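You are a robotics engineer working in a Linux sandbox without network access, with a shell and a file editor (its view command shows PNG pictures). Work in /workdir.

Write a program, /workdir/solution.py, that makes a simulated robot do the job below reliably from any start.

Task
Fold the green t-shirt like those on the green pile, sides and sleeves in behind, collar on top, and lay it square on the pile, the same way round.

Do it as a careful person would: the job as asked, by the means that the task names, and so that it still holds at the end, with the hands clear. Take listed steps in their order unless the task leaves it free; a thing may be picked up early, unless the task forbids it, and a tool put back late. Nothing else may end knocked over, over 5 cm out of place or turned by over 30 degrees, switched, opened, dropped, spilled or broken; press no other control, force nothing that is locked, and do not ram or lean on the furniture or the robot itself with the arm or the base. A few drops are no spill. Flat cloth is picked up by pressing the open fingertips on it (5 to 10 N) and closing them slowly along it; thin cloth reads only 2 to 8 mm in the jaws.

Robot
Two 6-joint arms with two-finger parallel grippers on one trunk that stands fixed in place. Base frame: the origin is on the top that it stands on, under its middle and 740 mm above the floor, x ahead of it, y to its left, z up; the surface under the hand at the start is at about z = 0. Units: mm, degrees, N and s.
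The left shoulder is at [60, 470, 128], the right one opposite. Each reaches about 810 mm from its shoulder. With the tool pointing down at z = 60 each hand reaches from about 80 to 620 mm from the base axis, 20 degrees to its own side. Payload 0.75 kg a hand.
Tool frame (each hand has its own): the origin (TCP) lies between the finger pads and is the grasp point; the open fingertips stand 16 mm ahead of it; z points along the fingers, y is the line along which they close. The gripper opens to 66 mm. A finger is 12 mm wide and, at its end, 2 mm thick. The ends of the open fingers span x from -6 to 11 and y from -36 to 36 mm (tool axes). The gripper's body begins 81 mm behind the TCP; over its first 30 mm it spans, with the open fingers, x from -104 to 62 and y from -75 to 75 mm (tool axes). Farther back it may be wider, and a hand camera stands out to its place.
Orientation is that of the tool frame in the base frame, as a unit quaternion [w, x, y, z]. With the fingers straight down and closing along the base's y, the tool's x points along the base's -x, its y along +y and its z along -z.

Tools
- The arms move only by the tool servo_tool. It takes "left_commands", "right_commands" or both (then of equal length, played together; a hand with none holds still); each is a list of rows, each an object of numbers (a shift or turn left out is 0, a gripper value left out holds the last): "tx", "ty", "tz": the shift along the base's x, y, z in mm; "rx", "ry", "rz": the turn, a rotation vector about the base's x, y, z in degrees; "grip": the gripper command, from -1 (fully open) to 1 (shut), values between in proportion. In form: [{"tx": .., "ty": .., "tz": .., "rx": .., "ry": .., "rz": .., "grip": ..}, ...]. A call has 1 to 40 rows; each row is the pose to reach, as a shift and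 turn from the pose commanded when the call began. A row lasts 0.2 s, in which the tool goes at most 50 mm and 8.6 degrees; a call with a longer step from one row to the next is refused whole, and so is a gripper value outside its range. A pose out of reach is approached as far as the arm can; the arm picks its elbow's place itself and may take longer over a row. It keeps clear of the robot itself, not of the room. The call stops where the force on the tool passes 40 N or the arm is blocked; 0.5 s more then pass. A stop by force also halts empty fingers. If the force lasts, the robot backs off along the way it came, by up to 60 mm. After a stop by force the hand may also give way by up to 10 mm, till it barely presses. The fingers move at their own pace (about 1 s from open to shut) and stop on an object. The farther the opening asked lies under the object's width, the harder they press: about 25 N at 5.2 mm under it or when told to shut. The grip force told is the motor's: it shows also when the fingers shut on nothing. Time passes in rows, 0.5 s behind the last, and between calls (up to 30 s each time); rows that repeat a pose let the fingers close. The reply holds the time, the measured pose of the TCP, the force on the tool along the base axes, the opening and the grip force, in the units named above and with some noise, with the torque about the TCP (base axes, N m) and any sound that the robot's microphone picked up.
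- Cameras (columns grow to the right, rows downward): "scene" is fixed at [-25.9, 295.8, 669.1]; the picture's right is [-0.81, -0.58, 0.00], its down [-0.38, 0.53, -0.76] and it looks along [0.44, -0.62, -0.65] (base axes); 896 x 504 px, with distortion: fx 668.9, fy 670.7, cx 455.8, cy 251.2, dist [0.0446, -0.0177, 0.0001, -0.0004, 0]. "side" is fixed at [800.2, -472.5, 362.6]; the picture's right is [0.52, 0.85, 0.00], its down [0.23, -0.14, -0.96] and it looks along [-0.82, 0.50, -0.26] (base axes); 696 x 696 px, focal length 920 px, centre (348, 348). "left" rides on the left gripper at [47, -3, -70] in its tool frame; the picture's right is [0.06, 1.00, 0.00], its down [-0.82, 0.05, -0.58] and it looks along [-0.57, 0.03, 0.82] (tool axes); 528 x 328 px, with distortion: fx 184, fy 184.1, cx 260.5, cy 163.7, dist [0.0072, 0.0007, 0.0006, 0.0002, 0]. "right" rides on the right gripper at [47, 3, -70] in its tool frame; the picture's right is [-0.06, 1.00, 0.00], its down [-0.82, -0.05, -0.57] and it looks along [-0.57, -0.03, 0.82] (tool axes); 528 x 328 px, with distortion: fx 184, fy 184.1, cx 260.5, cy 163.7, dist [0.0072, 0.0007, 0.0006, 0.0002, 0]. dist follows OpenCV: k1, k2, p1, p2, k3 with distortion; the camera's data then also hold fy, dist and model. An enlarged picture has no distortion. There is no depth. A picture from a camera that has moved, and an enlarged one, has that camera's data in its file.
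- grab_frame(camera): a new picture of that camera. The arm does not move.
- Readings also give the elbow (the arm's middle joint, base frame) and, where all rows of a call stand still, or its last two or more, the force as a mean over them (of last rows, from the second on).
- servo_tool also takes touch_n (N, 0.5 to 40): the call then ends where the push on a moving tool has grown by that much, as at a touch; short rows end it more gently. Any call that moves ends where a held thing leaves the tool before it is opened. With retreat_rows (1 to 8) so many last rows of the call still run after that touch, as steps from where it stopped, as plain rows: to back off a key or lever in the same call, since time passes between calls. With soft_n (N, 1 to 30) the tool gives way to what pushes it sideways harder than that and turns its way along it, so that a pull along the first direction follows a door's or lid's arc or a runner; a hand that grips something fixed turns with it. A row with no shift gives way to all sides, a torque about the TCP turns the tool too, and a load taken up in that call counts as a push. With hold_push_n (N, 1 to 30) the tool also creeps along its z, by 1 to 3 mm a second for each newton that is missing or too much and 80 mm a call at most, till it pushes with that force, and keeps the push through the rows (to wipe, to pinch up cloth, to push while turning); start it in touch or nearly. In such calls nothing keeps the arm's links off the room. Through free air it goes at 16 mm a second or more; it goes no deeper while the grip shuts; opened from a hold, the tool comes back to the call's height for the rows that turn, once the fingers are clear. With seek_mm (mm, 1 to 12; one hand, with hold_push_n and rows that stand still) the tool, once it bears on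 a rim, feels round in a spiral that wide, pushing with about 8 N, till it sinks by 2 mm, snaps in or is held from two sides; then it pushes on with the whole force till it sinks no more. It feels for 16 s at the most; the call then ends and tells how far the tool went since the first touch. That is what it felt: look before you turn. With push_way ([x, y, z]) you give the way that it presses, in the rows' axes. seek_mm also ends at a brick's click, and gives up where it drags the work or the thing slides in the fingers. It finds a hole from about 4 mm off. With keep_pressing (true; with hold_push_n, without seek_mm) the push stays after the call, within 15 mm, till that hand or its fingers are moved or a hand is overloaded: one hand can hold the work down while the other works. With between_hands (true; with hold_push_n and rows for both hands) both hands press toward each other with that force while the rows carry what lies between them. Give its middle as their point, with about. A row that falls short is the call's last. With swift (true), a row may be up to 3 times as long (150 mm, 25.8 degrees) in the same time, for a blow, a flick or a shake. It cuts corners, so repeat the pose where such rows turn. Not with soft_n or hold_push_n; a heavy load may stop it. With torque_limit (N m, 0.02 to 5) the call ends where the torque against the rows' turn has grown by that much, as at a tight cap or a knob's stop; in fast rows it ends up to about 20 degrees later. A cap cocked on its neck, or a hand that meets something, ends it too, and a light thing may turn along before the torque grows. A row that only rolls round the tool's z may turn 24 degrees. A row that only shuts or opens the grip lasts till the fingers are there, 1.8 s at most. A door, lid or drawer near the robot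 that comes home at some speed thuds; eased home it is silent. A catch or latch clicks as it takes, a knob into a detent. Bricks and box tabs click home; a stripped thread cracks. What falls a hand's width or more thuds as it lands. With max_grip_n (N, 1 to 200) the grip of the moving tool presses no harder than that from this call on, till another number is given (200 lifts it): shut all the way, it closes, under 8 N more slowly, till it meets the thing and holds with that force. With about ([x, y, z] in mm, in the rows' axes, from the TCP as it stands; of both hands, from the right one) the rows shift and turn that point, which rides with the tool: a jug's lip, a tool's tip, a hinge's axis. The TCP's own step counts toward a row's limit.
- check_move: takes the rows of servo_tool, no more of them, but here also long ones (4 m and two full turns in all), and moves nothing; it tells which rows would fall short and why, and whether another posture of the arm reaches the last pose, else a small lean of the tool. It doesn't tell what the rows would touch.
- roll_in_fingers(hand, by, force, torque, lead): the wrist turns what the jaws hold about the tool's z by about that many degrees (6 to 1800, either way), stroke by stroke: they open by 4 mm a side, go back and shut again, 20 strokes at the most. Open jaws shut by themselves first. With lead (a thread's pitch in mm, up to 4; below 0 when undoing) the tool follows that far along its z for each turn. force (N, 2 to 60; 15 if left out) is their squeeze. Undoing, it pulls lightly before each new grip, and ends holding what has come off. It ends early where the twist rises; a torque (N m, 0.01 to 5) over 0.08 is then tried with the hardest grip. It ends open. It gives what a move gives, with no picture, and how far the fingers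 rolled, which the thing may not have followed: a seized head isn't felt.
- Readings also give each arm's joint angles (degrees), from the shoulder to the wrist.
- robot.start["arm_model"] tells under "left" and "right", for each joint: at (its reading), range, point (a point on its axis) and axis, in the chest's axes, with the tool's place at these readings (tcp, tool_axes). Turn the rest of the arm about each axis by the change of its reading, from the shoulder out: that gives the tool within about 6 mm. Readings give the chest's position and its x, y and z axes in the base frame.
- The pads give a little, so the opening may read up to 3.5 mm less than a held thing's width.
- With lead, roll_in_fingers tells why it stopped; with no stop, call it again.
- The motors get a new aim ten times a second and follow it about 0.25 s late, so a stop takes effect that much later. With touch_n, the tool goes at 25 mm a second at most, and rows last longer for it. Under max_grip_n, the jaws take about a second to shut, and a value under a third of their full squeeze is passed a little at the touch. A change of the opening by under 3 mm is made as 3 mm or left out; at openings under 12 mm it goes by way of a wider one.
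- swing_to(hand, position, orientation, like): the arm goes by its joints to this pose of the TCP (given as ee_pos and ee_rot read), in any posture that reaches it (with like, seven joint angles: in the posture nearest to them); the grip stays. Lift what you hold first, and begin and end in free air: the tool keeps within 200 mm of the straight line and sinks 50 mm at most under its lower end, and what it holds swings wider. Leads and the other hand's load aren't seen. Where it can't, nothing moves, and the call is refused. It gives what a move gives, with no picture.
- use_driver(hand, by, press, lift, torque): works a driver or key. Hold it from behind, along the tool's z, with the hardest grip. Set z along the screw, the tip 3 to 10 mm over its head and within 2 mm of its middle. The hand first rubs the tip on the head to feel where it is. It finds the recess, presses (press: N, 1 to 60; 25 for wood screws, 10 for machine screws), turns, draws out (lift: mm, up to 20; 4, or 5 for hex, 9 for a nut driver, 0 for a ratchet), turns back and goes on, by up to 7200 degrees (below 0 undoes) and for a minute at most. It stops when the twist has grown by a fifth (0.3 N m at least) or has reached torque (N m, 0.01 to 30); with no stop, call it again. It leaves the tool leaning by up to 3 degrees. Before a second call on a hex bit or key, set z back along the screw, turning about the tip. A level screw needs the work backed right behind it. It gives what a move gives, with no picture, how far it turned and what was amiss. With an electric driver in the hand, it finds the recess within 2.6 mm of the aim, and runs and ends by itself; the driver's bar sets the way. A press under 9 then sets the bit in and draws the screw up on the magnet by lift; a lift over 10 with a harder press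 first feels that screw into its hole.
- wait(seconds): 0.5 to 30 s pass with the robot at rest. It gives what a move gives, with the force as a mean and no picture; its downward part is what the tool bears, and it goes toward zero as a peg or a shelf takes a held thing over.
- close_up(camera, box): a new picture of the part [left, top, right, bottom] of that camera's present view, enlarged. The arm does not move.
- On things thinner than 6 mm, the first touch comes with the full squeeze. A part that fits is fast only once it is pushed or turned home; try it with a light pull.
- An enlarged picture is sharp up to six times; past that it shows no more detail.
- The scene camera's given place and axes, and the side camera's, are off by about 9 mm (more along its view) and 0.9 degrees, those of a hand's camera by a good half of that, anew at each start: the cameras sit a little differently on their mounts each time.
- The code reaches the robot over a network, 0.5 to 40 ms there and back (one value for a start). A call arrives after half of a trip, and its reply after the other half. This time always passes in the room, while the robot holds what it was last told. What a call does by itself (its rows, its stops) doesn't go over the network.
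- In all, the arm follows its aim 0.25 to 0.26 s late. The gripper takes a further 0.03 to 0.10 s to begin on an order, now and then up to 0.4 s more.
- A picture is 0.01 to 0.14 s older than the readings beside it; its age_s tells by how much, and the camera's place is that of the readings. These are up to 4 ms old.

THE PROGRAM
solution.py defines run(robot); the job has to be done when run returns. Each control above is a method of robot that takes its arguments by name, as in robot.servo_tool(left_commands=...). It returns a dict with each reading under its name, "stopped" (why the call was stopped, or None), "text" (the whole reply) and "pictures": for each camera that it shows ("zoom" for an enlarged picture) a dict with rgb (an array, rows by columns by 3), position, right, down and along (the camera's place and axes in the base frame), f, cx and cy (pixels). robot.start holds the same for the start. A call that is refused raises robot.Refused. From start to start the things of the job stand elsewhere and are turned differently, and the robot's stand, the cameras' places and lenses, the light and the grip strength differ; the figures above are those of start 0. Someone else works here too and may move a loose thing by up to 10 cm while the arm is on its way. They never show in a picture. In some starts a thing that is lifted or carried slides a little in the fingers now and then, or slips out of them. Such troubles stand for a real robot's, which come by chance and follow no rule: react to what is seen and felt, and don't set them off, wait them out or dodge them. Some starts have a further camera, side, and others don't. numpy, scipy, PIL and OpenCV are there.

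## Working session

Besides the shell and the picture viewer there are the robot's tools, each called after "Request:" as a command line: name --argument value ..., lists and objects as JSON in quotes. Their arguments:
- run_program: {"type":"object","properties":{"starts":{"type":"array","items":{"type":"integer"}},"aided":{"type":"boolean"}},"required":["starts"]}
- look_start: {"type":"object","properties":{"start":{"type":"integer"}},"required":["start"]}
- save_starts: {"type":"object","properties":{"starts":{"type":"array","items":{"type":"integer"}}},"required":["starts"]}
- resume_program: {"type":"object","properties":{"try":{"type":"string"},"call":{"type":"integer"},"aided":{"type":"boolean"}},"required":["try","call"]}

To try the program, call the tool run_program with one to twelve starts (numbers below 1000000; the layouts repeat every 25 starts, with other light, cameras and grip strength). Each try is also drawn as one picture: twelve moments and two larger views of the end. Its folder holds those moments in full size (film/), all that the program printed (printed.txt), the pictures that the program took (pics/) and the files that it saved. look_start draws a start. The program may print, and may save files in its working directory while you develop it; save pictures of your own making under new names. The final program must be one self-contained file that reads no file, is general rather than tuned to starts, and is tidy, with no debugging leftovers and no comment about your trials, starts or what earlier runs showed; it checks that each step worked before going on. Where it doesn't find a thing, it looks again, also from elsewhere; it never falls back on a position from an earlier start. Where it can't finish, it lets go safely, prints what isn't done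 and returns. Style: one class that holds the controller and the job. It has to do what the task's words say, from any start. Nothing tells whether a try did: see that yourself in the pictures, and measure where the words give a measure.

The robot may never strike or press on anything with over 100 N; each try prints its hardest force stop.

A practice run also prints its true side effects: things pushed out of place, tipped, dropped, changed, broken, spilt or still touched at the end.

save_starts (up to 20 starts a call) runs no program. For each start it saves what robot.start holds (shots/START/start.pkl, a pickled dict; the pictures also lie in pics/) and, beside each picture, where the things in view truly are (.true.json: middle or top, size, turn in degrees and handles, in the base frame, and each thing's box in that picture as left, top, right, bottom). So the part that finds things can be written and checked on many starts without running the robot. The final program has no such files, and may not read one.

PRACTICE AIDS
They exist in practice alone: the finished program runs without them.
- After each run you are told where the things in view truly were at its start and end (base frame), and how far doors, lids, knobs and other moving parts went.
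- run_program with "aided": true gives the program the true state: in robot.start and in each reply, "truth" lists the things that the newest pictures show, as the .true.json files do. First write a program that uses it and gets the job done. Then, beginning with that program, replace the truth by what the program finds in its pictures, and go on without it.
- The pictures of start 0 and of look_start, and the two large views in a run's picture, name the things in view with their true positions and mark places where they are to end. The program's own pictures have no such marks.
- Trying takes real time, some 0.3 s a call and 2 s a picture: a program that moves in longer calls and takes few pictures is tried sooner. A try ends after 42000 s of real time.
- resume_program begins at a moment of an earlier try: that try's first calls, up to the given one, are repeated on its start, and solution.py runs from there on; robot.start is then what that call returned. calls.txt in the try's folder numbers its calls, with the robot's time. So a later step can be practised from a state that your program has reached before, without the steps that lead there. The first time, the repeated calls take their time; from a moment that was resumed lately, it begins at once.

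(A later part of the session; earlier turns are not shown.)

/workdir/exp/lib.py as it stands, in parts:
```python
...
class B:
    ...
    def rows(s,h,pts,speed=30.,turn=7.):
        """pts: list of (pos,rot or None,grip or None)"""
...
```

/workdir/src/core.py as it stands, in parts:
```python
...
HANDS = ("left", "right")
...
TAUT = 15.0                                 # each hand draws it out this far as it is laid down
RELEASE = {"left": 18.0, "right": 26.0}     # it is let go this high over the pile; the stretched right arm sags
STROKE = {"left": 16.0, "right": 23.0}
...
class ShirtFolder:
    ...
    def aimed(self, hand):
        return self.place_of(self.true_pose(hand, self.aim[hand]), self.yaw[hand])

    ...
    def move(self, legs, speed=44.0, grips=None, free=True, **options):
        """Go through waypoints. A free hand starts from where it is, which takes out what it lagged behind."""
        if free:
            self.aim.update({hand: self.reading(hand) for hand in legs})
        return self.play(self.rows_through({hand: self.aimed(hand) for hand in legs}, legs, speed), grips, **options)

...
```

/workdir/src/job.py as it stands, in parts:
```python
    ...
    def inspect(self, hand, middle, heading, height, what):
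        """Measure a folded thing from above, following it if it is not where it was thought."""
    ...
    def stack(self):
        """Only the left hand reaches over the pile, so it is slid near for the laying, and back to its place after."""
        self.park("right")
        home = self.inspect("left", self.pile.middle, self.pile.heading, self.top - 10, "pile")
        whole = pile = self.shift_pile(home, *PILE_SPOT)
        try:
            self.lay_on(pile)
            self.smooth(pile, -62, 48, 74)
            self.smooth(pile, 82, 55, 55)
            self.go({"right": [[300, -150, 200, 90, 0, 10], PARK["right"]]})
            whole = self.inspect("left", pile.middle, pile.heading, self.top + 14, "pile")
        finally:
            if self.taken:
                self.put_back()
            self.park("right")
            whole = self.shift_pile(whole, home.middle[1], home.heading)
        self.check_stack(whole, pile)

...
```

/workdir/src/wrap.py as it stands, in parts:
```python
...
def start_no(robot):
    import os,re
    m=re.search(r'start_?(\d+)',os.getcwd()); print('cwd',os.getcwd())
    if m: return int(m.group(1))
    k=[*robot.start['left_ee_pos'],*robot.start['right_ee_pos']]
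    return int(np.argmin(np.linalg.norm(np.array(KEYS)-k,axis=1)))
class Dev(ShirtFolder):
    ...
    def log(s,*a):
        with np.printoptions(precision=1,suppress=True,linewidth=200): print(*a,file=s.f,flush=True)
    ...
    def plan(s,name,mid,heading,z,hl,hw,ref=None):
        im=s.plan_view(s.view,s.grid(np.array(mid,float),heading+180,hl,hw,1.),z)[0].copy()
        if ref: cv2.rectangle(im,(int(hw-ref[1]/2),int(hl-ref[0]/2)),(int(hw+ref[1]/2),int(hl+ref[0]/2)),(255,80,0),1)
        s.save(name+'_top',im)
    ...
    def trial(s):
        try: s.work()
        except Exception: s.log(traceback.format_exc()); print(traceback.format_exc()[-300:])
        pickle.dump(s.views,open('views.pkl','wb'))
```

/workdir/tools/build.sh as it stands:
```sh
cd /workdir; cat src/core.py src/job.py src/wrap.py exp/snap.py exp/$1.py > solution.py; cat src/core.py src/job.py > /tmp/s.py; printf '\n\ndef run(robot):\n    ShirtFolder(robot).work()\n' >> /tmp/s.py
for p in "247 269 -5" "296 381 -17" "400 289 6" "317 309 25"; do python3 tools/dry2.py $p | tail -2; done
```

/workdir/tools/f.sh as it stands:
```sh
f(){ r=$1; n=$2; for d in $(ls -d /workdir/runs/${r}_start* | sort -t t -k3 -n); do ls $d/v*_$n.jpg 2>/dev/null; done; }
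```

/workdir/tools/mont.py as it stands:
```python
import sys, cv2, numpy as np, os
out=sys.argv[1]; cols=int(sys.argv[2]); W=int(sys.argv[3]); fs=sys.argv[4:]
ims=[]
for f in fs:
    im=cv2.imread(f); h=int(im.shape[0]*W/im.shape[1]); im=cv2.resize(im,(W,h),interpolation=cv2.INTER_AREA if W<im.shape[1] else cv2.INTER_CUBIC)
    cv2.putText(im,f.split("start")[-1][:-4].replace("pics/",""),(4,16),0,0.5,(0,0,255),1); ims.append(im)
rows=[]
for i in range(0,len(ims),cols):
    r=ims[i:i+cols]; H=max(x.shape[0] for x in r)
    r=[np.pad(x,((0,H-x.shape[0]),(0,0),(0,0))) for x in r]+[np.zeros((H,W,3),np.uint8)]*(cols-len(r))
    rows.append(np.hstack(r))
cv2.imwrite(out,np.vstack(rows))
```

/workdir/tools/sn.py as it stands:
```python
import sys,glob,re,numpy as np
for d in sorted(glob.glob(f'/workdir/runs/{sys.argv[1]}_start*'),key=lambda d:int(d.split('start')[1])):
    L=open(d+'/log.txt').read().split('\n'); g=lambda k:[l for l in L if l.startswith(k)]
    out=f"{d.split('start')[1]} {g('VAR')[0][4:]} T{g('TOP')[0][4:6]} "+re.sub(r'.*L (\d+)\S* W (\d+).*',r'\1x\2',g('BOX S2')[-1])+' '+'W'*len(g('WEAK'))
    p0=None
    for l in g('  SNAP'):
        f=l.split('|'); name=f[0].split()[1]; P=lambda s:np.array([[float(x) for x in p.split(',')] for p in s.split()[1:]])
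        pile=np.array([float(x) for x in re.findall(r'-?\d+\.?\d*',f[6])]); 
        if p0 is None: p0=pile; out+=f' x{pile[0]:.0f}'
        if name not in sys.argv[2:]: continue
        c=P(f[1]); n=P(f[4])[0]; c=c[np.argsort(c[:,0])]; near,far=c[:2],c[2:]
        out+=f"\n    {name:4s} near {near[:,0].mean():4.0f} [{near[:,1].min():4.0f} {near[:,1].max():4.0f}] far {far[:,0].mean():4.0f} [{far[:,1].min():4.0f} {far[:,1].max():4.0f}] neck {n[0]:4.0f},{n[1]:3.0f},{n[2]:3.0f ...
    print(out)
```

View /workdir/view/m.jpg

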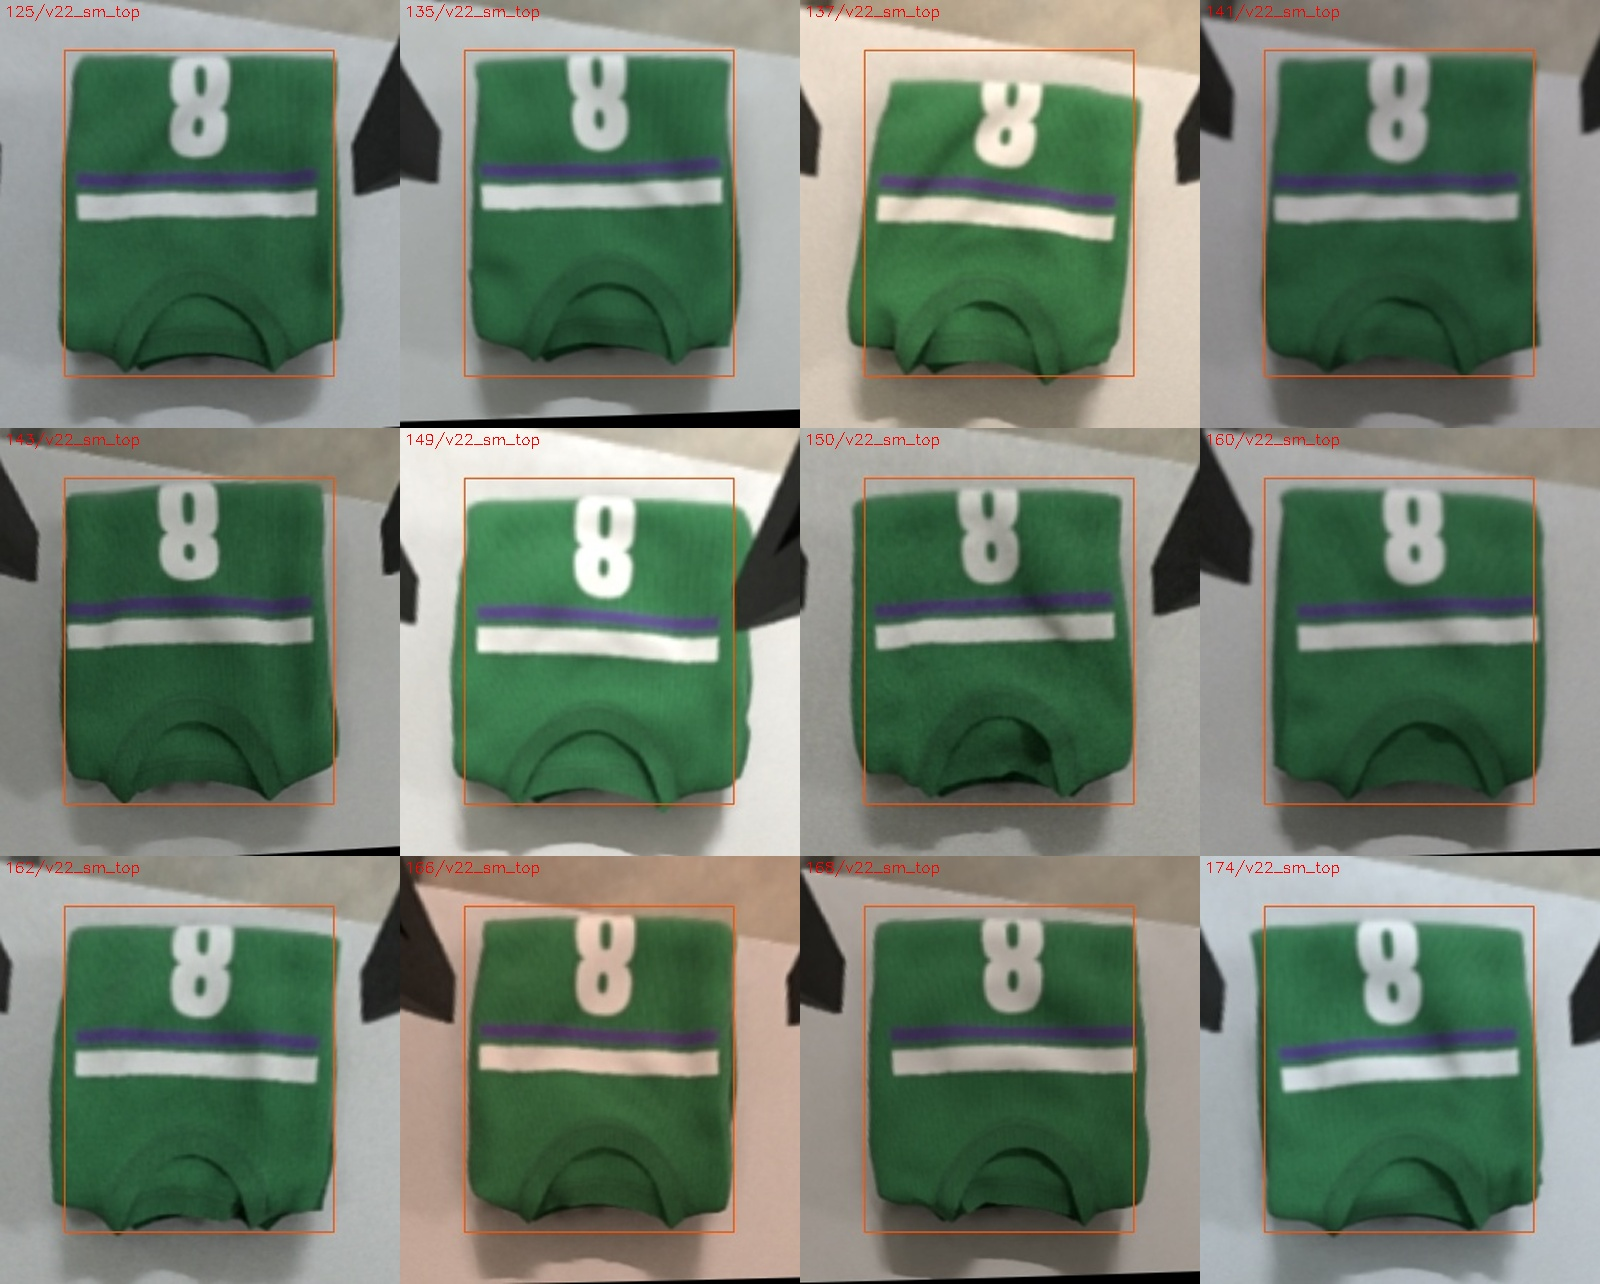

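```bash
cd /workdir && cat > tools/ret.py <<'E'
import sys,glob,re,numpy as np
np.set_printoptions(precision=0,suppress=True,linewidth=200)
num=lambda s:np.array([float(x) for x in re.findall(r'-?\d+\.?\d*',s)])
way=lambda a:np.array([np.cos(np.radians(a)),np.sin(np.radians(a))])
R=[]
for run in sys.argv[1:]:
  for d in sorted(glob.glob(f'/workdir/runs/{run}_start*')):
    L=open(d+'/log.txt').read().split('\n')
    B=[(l.split()[1],num(l[l.index('['):])[:3]) for l in L if l.startswith('BOX')]
    P=[b for n,b in B if n=='pile']; sm=[b for n,b in B if n=='sm']; end=[b for n,b in B if n=='end']
    if not end or not sm: continue
    T=[num(l[l.index('['):]) for l in L if l.startswith('  PILE')]
    home=[p for p in P if p[1]>200][-1]; out=P[-1]; w=sm[-1]
    def track(p,y,h):
        m=.25*abs(y-p[1]); h=p[2]+np.clip(h-p[2],-m,m); v=sum(way(a+90) for a in np.linspace(p[2],h,21)); return p[:2]+v*(y-p[1])/v[1]
    po=track(home,145,5); pb=track(w,home[1],home[2])
    R.append([out[0]-po[0],w[0]-out[0],pb[0]-home[0],end[0][0]-pb[0],T[-1][0]-T[0][0],T[-1][1]-T[0][1],T[-1][2]-T[0][2]])
    print(d[14:],'home',home,'out',out,'whole',w,'end',end[-1],np.array(R[-1]),len(end))
R=np.array(R); np.set_printoptions(precision=1); print('outerr whole-out predback-home backerr | true dx dy dh',R.mean(0),R.std(0),np.corrcoef(R.T)[4],sep='\n')
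E
python3 tools/ret.py 019 020 021
```

```text
019_start77 home [246. 275.  -4.] out [247. 149.  10.] whole [245. 132.  12.] end [240. 285.  -4.] [ -0.  -2. -11.   5.  -6.  14.  -2.] 1
019_start78 home [354. 248.   4.] out [360. 144.  10.] whole [360. 123.   4.] end [362. 253.  -1.] [-2.  0. -2.  9.  4. 14.  5.] 1
019_start81 home [321. 312.  27.] out [368. 145.   8.] whole [366. 143.  14.] end [304. 314.  30.] [  0.  -3. -18.   2. -15.   3.   0.] 1
019_start84 home [278. 289. -16.] out [260. 145.   8.] whole [263. 135.   8.] end [282. 285. -18.] [-5.  2. -5.  8.  7.  6.  0.] 1
019_start86 home [308. 342.   3.] out [321. 144.  10.] whole [314. 113.  14.] end [287. 339.   2.] [ -1.  -7. -28.   8. -21.   3.  -1.] 1
019_start89 home [312. 271.  -2.] out [316. 144.  10.] whole [304. 111.  12.] end [294. 271.  -2.] [  0. -12. -23.   5. -19.  14.   3.] 1
019_start90 home [295. 325. -14.] out [272. 144.   8.] whole [275. 136.   2.] end [313. 318. -22.] [-7.  2.  0. 18. 18. -1.  1.] 1
019_start93 home [403. 288.   6.] out [417. 149.  10.] whole [412. 152.  12.] end [395. 296.   6.] [  1.  -5. -12.   4.  -6.   2.  -1.] 1
019_start95 home [319. 258.  -2.] out [319. 142.   9.] whole [315. 127.  13.] end [306. 250.  -2.] [ -3.  -4. -16.   4. -14.  -2.  -1.] 1
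019_start96 home [261. 285. -10.] out [253. 147.  10.] whole [253. 143.   8.] end [260. 285. -10.] [-2. -0. -5.  5.  5.  5. -1.] 1
019_start97 home [337. 296.   4.] out [346. 144.  10.] whole [338. 143.  18.] end [304. 299.   9.] [ -3.  -8. -29.  -5. -30.  -3.   0.] 1
020_start100 home [388. 279.  -9.] out [378. 146.  10.] whole [375. 147.  14.] end [371. 283.  -6.] [ -5.  -4. -19.   2. -13.   1.  -1.] 1
020_start102 home [246. 275.  -3.] out [252. 151.  10.] whole [246. 150.  12.] end [238. 279.  -6.] [ 4. -6. -9.  2.  0.  4. -2.] 1
020_start103 home [355. 249.   4.] out [362. 147.  10.] whole [352. 149.   9.] end [350. 252.   1.] [ -1. -10. -14.   9.   4.   0.  -2.] 1
020_start109 home [277. 288. -16.] out [267. 150.  10.] whole [263. 147.  10.] end [275. 287. -20.] [ 3. -5. -7.  5.  2.  0. -1.] 1
020_start111 home [307. 344.   2.] out [317. 144.  10.] whole [309. 149.   9.] end [299. 350.   2.] [ -3.  -8. -17.  10.  -1.   2.  -2.] 1
020_start112 home [386. 247.  14.] out [407. 149.  10.] whole [408. 161.  10.] end [399. 261.  14.] [ 4.  1.  4.  7. 14.  2.  1.] 2
020_start113 home [295. 379. -19.] out [270. 154.   8.] whole [259. 155.   4.] end [300. 381. -25.] [  4. -11.  -6.  11.  16.  -5.  -3.] 1
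020_start114 home [313. 269.  -1.] out [316. 144.  10.] whole [307. 132.  10.] end [305. 266.  -1.] [ -1.  -9. -16.   8.   3.   3.  -2.] 1
020_start115 home [294. 324. -16.] out [277. 148.   9.] whole [271. 140.   6.] end [296. 318. -21.] [ 1. -6. -7.  9. 11.  0.  0.] 1
020_start118 home [405. 289.   6.] out [425. 148.  10.] whole [424. 152.  10.] end [411. 302.   7.] [ 7. -2.  1.  6.  9.  8.  0.] 1
020_start120 home [320. 258.  -4.] out [319. 143.  10.] whole [320. 144.  12.] end [318. 259.  -2.] [-2.  0. -8.  7. -3.  1. -3.] 1
020_start121 home [260. 283. -10.] out [254. 148.   9.] whole [246. 155.   4.] end [266. 291. -15.] [ 0. -8. -7. 13. 12. -2. -2.] 1
021_start125 home [386. 280. -10.] out [381. 145.  10.] whole [385. 148.   8.] end [401. 285. -12.] [ 1.  4.  1. 13. 10.  3. -1.] 1
021_start135 home [393. 283.   8.] out [406. 142.   8.] whole [405. 147.  12.] end [384. 297.   8.] [ -3.  -1. -12.   3.  -8.   9.   0.] 1
021_start137 home [385. 246.  14.] out [401. 147.   8.] whole [395. 148.   2.] end [397. 257.   6.] [ 0. -6. -3. 16. 18. 10. -2.] 1
021_start141 home [377. 333.  18.] out [418. 145.   9.] whole [418. 145.   8.] end [381. 339.  18.] [ 2.  0. -3.  8.  8.  6. -1.] 1
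021_start143 home [406. 289.   6.] out [422. 147.  10.] whole [418. 153.  11.] end [402. 295.   6.] [ 1. -4. -9.  5.  1. -1. -2.] 1
021_start149 home [378. 241. -10.] out [378. 149.  10.] whole [377. 148.   8.] end [387. 246. -13.] [ 4. -2.  0.  8. 11.  4.  0.] 1
021_start150 home [388. 280. -10.] out [382. 145.  10.] whole [379. 153.  10.] end [389. 287.  -8.] [ 0. -2. -9. 10. -1. -1.  0.] 2
021_start160 home [392. 282.   9.] out [406. 143.   9.] whole [401. 144.   8.] end [394. 294.   8.] [ -3.  -5. -11.  13.   6.  11.   0.] 1
021_start162 home [387. 246.  13.] out [401. 148.   8.] whole [398. 152.   8.] end [386. 257.  13.] [-2. -4. -7.  7.  4.  8. -1.] 1
021_start166 home [378. 333.  20.] out [430. 147.   8.] whole [427. 144.   7.] end [393. 342.  18.] [11. -3.  4. 11. 16. 11.  1.] 1
021_start168 home [404. 288.   6.] out [418. 143.   8.] whole [415. 143.   8.] end [405. 293.   6.] [-0. -2. -7.  9.  3.  6.  0.] 1
021_start174 home [379. 241. -10.] out [376. 146.   9.] whole [376. 148.  14.] end [373. 248.  -8.] [ 1.  0. -6.  0. -6.  3. -1.] 1
outerr whole-out predback-home backerr | true dx dy dh
[ 0.  -3.6 -9.1  7.3  1.1  3.9 -0.6]
[ 3.5  3.8  8.   4.5 11.5  5.   1.6]
[ 0.3  0.3  0.9  0.7  1.   0.  -0.1]
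```

View /workdir/runs/021_start137/film.png

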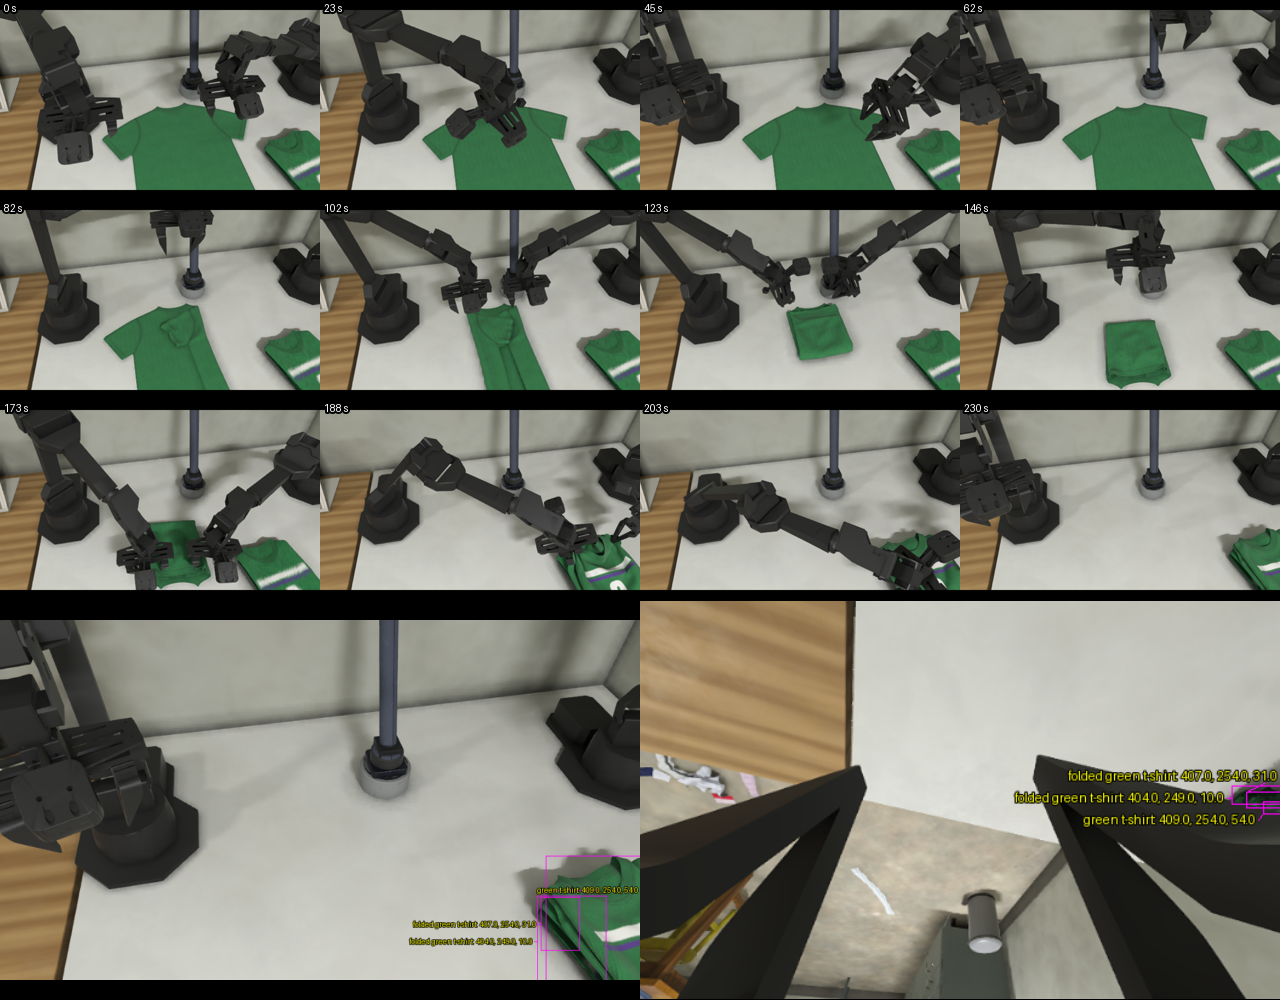

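```bash
cd /workdir && for r in 015 016 017 018 019 020 021; do echo -n "$r: "; for d in runs/${r}_start*; do echo -n "$(grep -c SWING $d/log.txt) "; done; echo; done
python3 - <<'E'
c=open('src/core.py').read(); j=open('src/job.py').read()
def rep(s,a,b):
    assert s.count(a)==1,(a,s.count(a)); return s.replace(a,b)
c=rep(c,'RELEASE = {"left": 18.0, "right": 26.0}','RELEASE = {"left": 22.0, "right": 30.0}')
j=rep(j,'''            whole = self.inspect("left", pile.middle, pile.heading, self.top + 14, "pile")
''','''            whole = self.inspect("left", pile.middle, pile.heading, self.top + 14, "pile")
            if abs(whole.heading - pile.heading) < 10:      # the top shirt's slant is not that of the pile under it
                whole.heading = pile.heading
''')
open('src/core.py','w').write(c); open('src/job.py','w').write(j)
E
cat > exp/e19.py <<'E'
class W(V):
    hit=False
    def play(s,rows,grips=None,**o):
        if o.get('swift') and not s.hit and s.hand in rows:
            s.hit=True; h=s.hand; s.log('FAULT',h,s.kind)
            if s.kind=='slow': return s.move(rows,speed=25,free=False)
            if s.kind=='early':
                s.move({h:[s.aimed(h)+(rows[h][0]-s.aimed(h))*0.55]},speed=44,free=False); super().play({h:[s.aimed(h)]*3},{h:36}); return s.move({h:[rows[h][0]+np.r_[0,0,30,0,0,0],rows[h][-1]+np.r_[0,0,30,0,0,0]]},speed=44)
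            if s.kind=='mid':
                super().play({h:[rows[h][0],rows[h][0]]},{h:36},swift=True); return s.move({h:[rows[h][-1]+np.r_[0,0,30,0,0,0]]},speed=44)
        return super().play(rows,grips,**o)
    def overlook(s,hand):
        v=super().overlook(hand); s.plan('over',s.shirt[:2],s.shirt[2],7,260,290); return v
def run(robot):
    s=W(robot); k=start_no(robot)
    s.hand=HANDS[k%2]; s.kind=['slow','early','mid'][k//2%3]
    s.log('VAR',s.hand,s.kind)
    s.trial()
E
bash tools/build.sh e19
```

```text
015: 0 0 0 0 0 0 0 0 0 0 0 0 
016: 0 0 0 0 0 0 0 0 0 0 0 0 
017: 2 2 2 2 2 2 2 2 2 2 2 2 
018: 2 2 2 2 2 2 2 2 2 2 2 2 
019: 2 2 2 2 2 2 2 2 2 2 2 2 
020: 2 2 2 2 2 2 2 2 2 2 2 2 
021: 2 2 2 2 2 2 2 2 2 2 2 2 
The shirt lies folded on the pile.
The shirt lies folded on the pile.
The shirt lies folded on the pile.
The shirt lies folded on the pile.
```

Request:
run_program --starts '[180,181,188,177,184,197]' --aided true

```text
start 180: the program ran to its end; ended at 239 s after 157 calls; force stops 0; side effects: none; picture: runs/022_start180/film.png
truly, at the start (base frame, mm): green t-shirt middle [279.0, -100.0, 2.0], its own corners (two of the hem, then the upper outer ends) [[510.0, 67.0, 2.0], [511.0, -266.0, 2.0], [164.0, -352.0, 3.0], [164.0, 153.0, 3.0]], the middle of its top edge [76.0, -100.0, 2.0], 100% lying open; folded green t-shirt middle [358.0, 378.0, 31.0], turned 93.0 degrees; folded green t-shirt middle [357.0, 385.0, 10.0], turned 91.0 degrees
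truly, at the end (base frame, mm): green t-shirt middle [360.0, 380.0, 53.0], its own corners (two of the hem, then the upper outer ends) [[273.0, 301.0, 47.0], [266.0, 410.0, 49.0], [322.0, 327.0, 50.0], [329.0, 433.0, 55.0]], the middle of its top edge [248.0, 373.0, 43.0], 27% lying open; folded green t-shirt middle [354.0, 381.0, 31.0], turned 90.0 degrees; folded green t-shirt middle [353.0, 383.0, 10.0], turned 89.0 degrees
cwd /workdir/runs/022_start180
The shirt lies folded on the pile.

start 181: the program ran to its end; ended at 263 s after 170 calls; force stops 0; side effects: none; picture: runs/022_start181/film.png
truly, at the start (base frame, mm): green t-shirt middle [279.0, -100.0, 2.0], its own corners (two of the hem, then the upper outer ends) [[510.0, 67.0, 2.0], [511.0, -266.0, 2.0], [164.0, -352.0, 3.0], [164.0, 153.0, 3.0]], the middle of its top edge [76.0, -100.0, 2.0], 100% lying open; folded green t-shirt middle [317.0, 309.0, 31.0], turned 115.0 degrees; folded green t-shirt middle [315.0, 319.0, 10.0], turned 113.0 degrees
truly, at the end (base frame, mm): green t-shirt middle [331.0, 327.0, 55.0], its own corners (two of the hem, then the upper outer ends) [[260.0, 260.0, 49.0], [229.0, 356.0, 48.0], [328.0, 285.0, 47.0], [308.0, 354.0, 52.0]], the middle of its top edge [228.0, 289.0, 46.0], 27% lying open; folded green t-shirt middle [329.0, 316.0, 31.0], turned 117.0 degrees; folded green t-shirt middle [327.0, 322.0, 10.0], turned 115.0 degrees
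cwd /workdir/runs/022_start181
The shirt lies folded on the pile.

start 188: the program ran to its end; ended at 263 s after 171 calls; force stops 0; side effects: none; picture: runs/022_start188/film.png
truly, at the start (base frame, mm): green t-shirt middle [279.0, -100.0, 2.0], its own corners (two of the hem, then the upper outer ends) [[510.0, 67.0, 2.0], [511.0, -266.0, 2.0], [164.0, -352.0, 3.0], [164.0, 153.0, 3.0]], the middle of its top edge [76.0, -100.0, 2.0], 100% lying open; folded green t-shirt middle [296.0, 381.0, 31.0], turned 73.0 degrees; folded green t-shirt middle [301.0, 388.0, 10.0], turned 70.0 degrees
truly, at the end (base frame, mm): green t-shirt middle [301.0, 386.0, 53.0], its own corners (two of the hem, then the upper outer ends) [[184.0, 349.0, 52.0], [218.0, 450.0, 48.0], [263.0, 388.0, 47.0], [313.0, 388.0, 57.0]], the middle of its top edge [204.0, 426.0, 45.0], 29% lying open; folded green t-shirt middle [292.0, 378.0, 31.0], turned 71.0 degrees; folded green t-shirt middle [293.0, 379.0, 10.0], turned 69.0 degrees
cwd /workdir/runs/022_start188
The shirt lies folded on the pile.

start 177: the program ran to its end; ended at 133 s after 86 calls; force stops 0; side effects: none; picture: runs/022_start177/film.png
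truly, at the start (base frame, mm): green t-shirt middle [279.0, -100.0, 2.0], its own corners (two of the hem, then the upper outer ends) [[510.0, 67.0, 2.0], [510.0, -266.0, 2.0], [164.0, -352.0, 3.0], [164.0, 152.0, 3.0]], the middle of its top edge [76.0, -100.0, 2.0], 100% lying open; folded green t-shirt middle [247.0, 269.0, 31.0], turned 85.0 degrees; folded green t-shirt middle [249.0, 282.0, 10.0], turned 83.0 degrees
truly, at the end (base frame, mm): green t-shirt middle [274.0, -110.0, 7.0], its own corners (two of the hem, then the upper outer ends) [[503.0, -69.0, 14.0], [459.0, -258.0, 3.0], [181.0, -178.0, 5.0], [162.0, -149.0, 17.0]], the middle of its top edge [80.0, -102.0, 2.0], 59% lying open; folded green t-shirt middle [247.0, 269.0, 31.0], turned 85.0 degrees; folded green t-shirt middle [249.0, 282.0, 10.0], turned 83.0 degrees
cwd /workdir/runs/022_start177
Stopped: the right side does not stay folded. Not done: folding in the sides, folding the shirt in half, turning it round, laying it on the pile.

start 184: the program ran to its end; ended at 242 s after 170 calls; force stops 0; side effects: none; picture: runs/022_start184/film.png
truly, at the start (base frame, mm): green t-shirt middle [279.0, -100.0, 2.0], its own corners (two of the hem, then the upper outer ends) [[510.0, 67.0, 2.0], [510.0, -266.0, 2.0], [164.0, -352.0, 3.0], [164.0, 152.0, 3.0]], the middle of its top edge [76.0, -100.0, 2.0], 100% lying open; folded green t-shirt middle [271.0, 291.0, 31.0], turned 74.0 degrees; folded green t-shirt middle [276.0, 298.0, 10.0], turned 71.0 degrees
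truly, at the end (base frame, mm): green t-shirt middle [274.0, 307.0, 54.0], its own corners (two of the hem, then the upper outer ends) [[190.0, 331.0, 51.0], [198.0, 381.0, 44.0], [222.0, 263.0, 51.0], [284.0, 374.0, 59.0]], the middle of its top edge [187.0, 354.0, 56.0], 25% lying open; folded green t-shirt middle [263.0, 290.0, 31.0], turned 72.0 degrees; folded green t-shirt middle [264.0, 293.0, 10.0], turned 71.0 degrees
cwd /workdir/runs/022_start184
The shirt lies folded on the pile.

start 197: the program ran to its end; ended at 256 s after 167 calls; force stops 0; side effects: none; picture: runs/022_start197/film.png
truly, at the start (base frame, mm): green t-shirt middle [279.0, -100.0, 2.0], its own corners (two of the hem, then the upper outer ends) [[510.0, 67.0, 2.0], [511.0, -266.0, 2.0], [164.0, -352.0, 3.0], [164.0, 153.0, 3.0]], the middle of its top edge [76.0, -100.0, 2.0], 100% lying open; folded green t-shirt middle [338.0, 300.0, 31.0], turned 92.0 degrees; folded green t-shirt middle [338.0, 308.0, 10.0], turned 90.0 degrees
truly, at the end (base frame, mm): green t-shirt middle [365.0, 306.0, 53.0], its own corners (two of the hem, then the upper outer ends) [[279.0, 272.0, 47.0], [274.0, 374.0, 46.0], [324.0, 285.0, 47.0], [352.0, 348.0, 52.0]], the middle of its top edge [249.0, 310.0, 43.0], 30% lying open; folded green t-shirt middle [344.0, 301.0, 31.0], turned 93.0 degrees; folded green t-shirt middle [341.0, 301.0, 10.0], turned 90.0 degrees
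cwd /workdir/runs/022_start197
The shirt lies folded on the pile.
```

```bash
cd /workdir && . tools/f.sh; for d in runs/022_start*; do echo $d; grep -E "^(VAR|SWING|OVER|STRIP|BOX (H|S2|sm))" $d/log.txt; done; python3 tools/mont.py view/o.jpg 6 300 $(f 022 over_top); python3 tools/mont.py view/m.jpg 5 330 $(f 022 H_top) $(f 022 sm_top); python3 tools/sn.py 022 sm2 2>&1 | tail -12
```

```text
runs/022_start177
VAR right early
OVER None [287.4 -94.9   0.1] 199
SWING left [-75.5 217.4  92.5]
OVER L [290.5 -93.6  -1. ] 98
OVER again [290.5 -88.4  -0.7] 106
SWING right [-75.5 217.4  92.5]
OVER R [291.3 -90.9  -0.1] 78
SWING right [-120.8  183.    92.5]
OVER R [291.3 -90.9  -0.1] 64
SWING right [ 12.8 142.7  92.5]
OVER R [291.3 -90.9  -0.1] 11
runs/022_start180
VAR left slow
OVER None [ 287.3 -102.9    0.3] 194
SWING left [-75.1 218.4  91.5]
OVER L [288.4 -99.9  -0.6] 98
OVER again [ 288.6 -100.5   -0.4] 116
SWING right [-75.1 218.4  91.5]
OVER R [ 288.6 -100.5   -0.4] 37
OVER again [ 288.6 -100.5   -0.4] 37
STRIP [ 299.7 -101.3] 0.1 L 463.1 W [177.  173.  169.  165.  165.  165.1 163.1]
BOX H [ 197.7 -101.4] -0.9 L 237.9 W 172.3 fill 0.928 collar -9.4 top 41.0
BOX S2 [ 259.5 -128.2] -7.5 L 226.0 W 173.0 fill 0.942 collar 11.2 top 41.0
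BOX sm [377.1 141.9] 8.5 L 226.0 W 183.1 fill 0.728 collar -7.3 top 41.0
runs/022_start181
VAR right slow
OVER None [ 287.1 -101.2    0.4] 194
SWING left [-74.7 218.   92.5]
OVER L [288.6 -96.5  -0.7] 90
OVER again [288.1 -97.1  -0.4] 108
SWING right [-74.7 218.   92.5]
OVER R [288.1 -97.1  -0.4] 39
OVER again [288.1 -97.1  -0.4] 41
STRIP [297.4 -93.8] 1.1 L 457.5 W [191.1 183.3 176.9 173.1 175.1 177.1 177.3]
BOX H [189.  -94.9] 1.1 L 236.0 W 183.0 fill 0.934 collar -11.0 top 41.0
BOX S2 [ 256.3 -132.7] -3.0 L 228.8 W 181.9 fill 0.943 collar 11.1 top 41.0
BOX sm [365.9 159.3] 9.0 L 222.0 W 193.0 fill 0.702 collar -3.7 top 41.0
runs/022_start184
VAR left mid
OVER None [ 284.3 -104.1   -0.2] 199
SWING left [-74.5 219.   91.5]
OVER L [ 285.4 -100.8   -1. ] 176
SWING left [-74.5 219.   91.5]
OVER L [ 287.1 -100.6   -1.8] 88
OVER again [287.1 -98.8  -1.4] 104
SWING right [-74.5 219.   91.5]
OVER R [287.1 -98.8  -1.4] 37
OVER again [287.1 -98.8  -1.4] 37
STRIP [294.2 -99.2] 1.1 L 455.1 W [167.2 167.2 163.2 163.  167.2 171.4 173.2]
BOX H [185.  -96.4] 2.6 L 236.1 W 173.7 fill 0.935 collar -9.7 top 41.0
BOX S2 [ 260.5 -134. ] 1.0 L 228.0 W 173.0 fill 0.943 collar 10.2 top 41.0
BOX sm [255.3 160.1] 4.5 L 215.7 W 184.9 fill 0.739 collar 1.2 top 41.0
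runs/022_start188
VAR left early
OVER None [ 283.4 -101.7   -0.1] 196
SWING left [-75.1 218.   92.5]
OVER L [284.5 -96.3  -1.1] 165
SWING left [-119.2  170.5   92.5]
OVER L [283.  -97.4  -0.6] 103
OVER again [281.3 -96.8  -0.2] 113
SWING right [-75.1 218.   92.5]
OVER R [281.3 -96.8  -0.2] 27
OVER again [281.3 -96.8  -0.2] 28
STRIP [288.2 -90.5] 1.8 L 453.6 W [189.3 191.  183.2 187.  189.  191.3 193.2]
BOX H [173.8 -87.1] 3.3 L 229.7 W 197.2 fill 0.927 collar -9.6 top 39.0
BOX S2 [ 261. -131.] 0.0 L 224.0 W 197.0 fill 0.935 collar 10.5 top 39.0
BOX sm [261.6 158.1] 8.5 L 214.0 W 202.0 fill 0.741 collar -8.7 top 39.0
runs/022_start197
VAR right mid
OVER None [ 280.2 -103.4    0.1] 197
SWING left [-74.6 218.   92.5]
OVER L [ 282.3 -100.    -1.3] 92
OVER again [282.2 -99.4  -0.5] 108
SWING right [-74.6 218.   92.5]
OVER R [ 282.9 -102.2    0.2] 93
SWING right [-74.6 218.   92.5]
OVER R [ 282.9 -102.2    0.2] 42
OVER again [ 282.9 -102.2    0.2] 40
STRIP [ 289.  -106.6] 1.2 L 453.8 W [179.1 179.1 173.  174.9 173.1 177.1 179.1]
BOX H [ 170.8 -102.9] 4.2 L 239.9 W 184.1 fill 0.934 collar -9.9 top 39.0
BOX S2 [ 262.1 -132.3] -5.0 L 232.7 W 185.2 fill 0.93 collar 10.9 top 39.0
BOX sm [357.5 152.7] 5.5 L 238.3 W 201.8 fill 0.747 collar -1.6 top 39.0
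Traceback (most recent call last):
  File "/workdir/tools/sn.py", line 4, in <module>
    out=f"{d.split('start')[1]} {g('VAR')[0][4:]} T{g('TOP')[0][4:6]} "+re.sub(r'.*L (\d+)\S* W (\d+).*',r'\1x\2',g('BOX S2')[-1])+' '+'W'*len(g('WEAK'))
                                                                                                                  ~~~~~~~~~~~^^^^
IndexError: list index out of range
```

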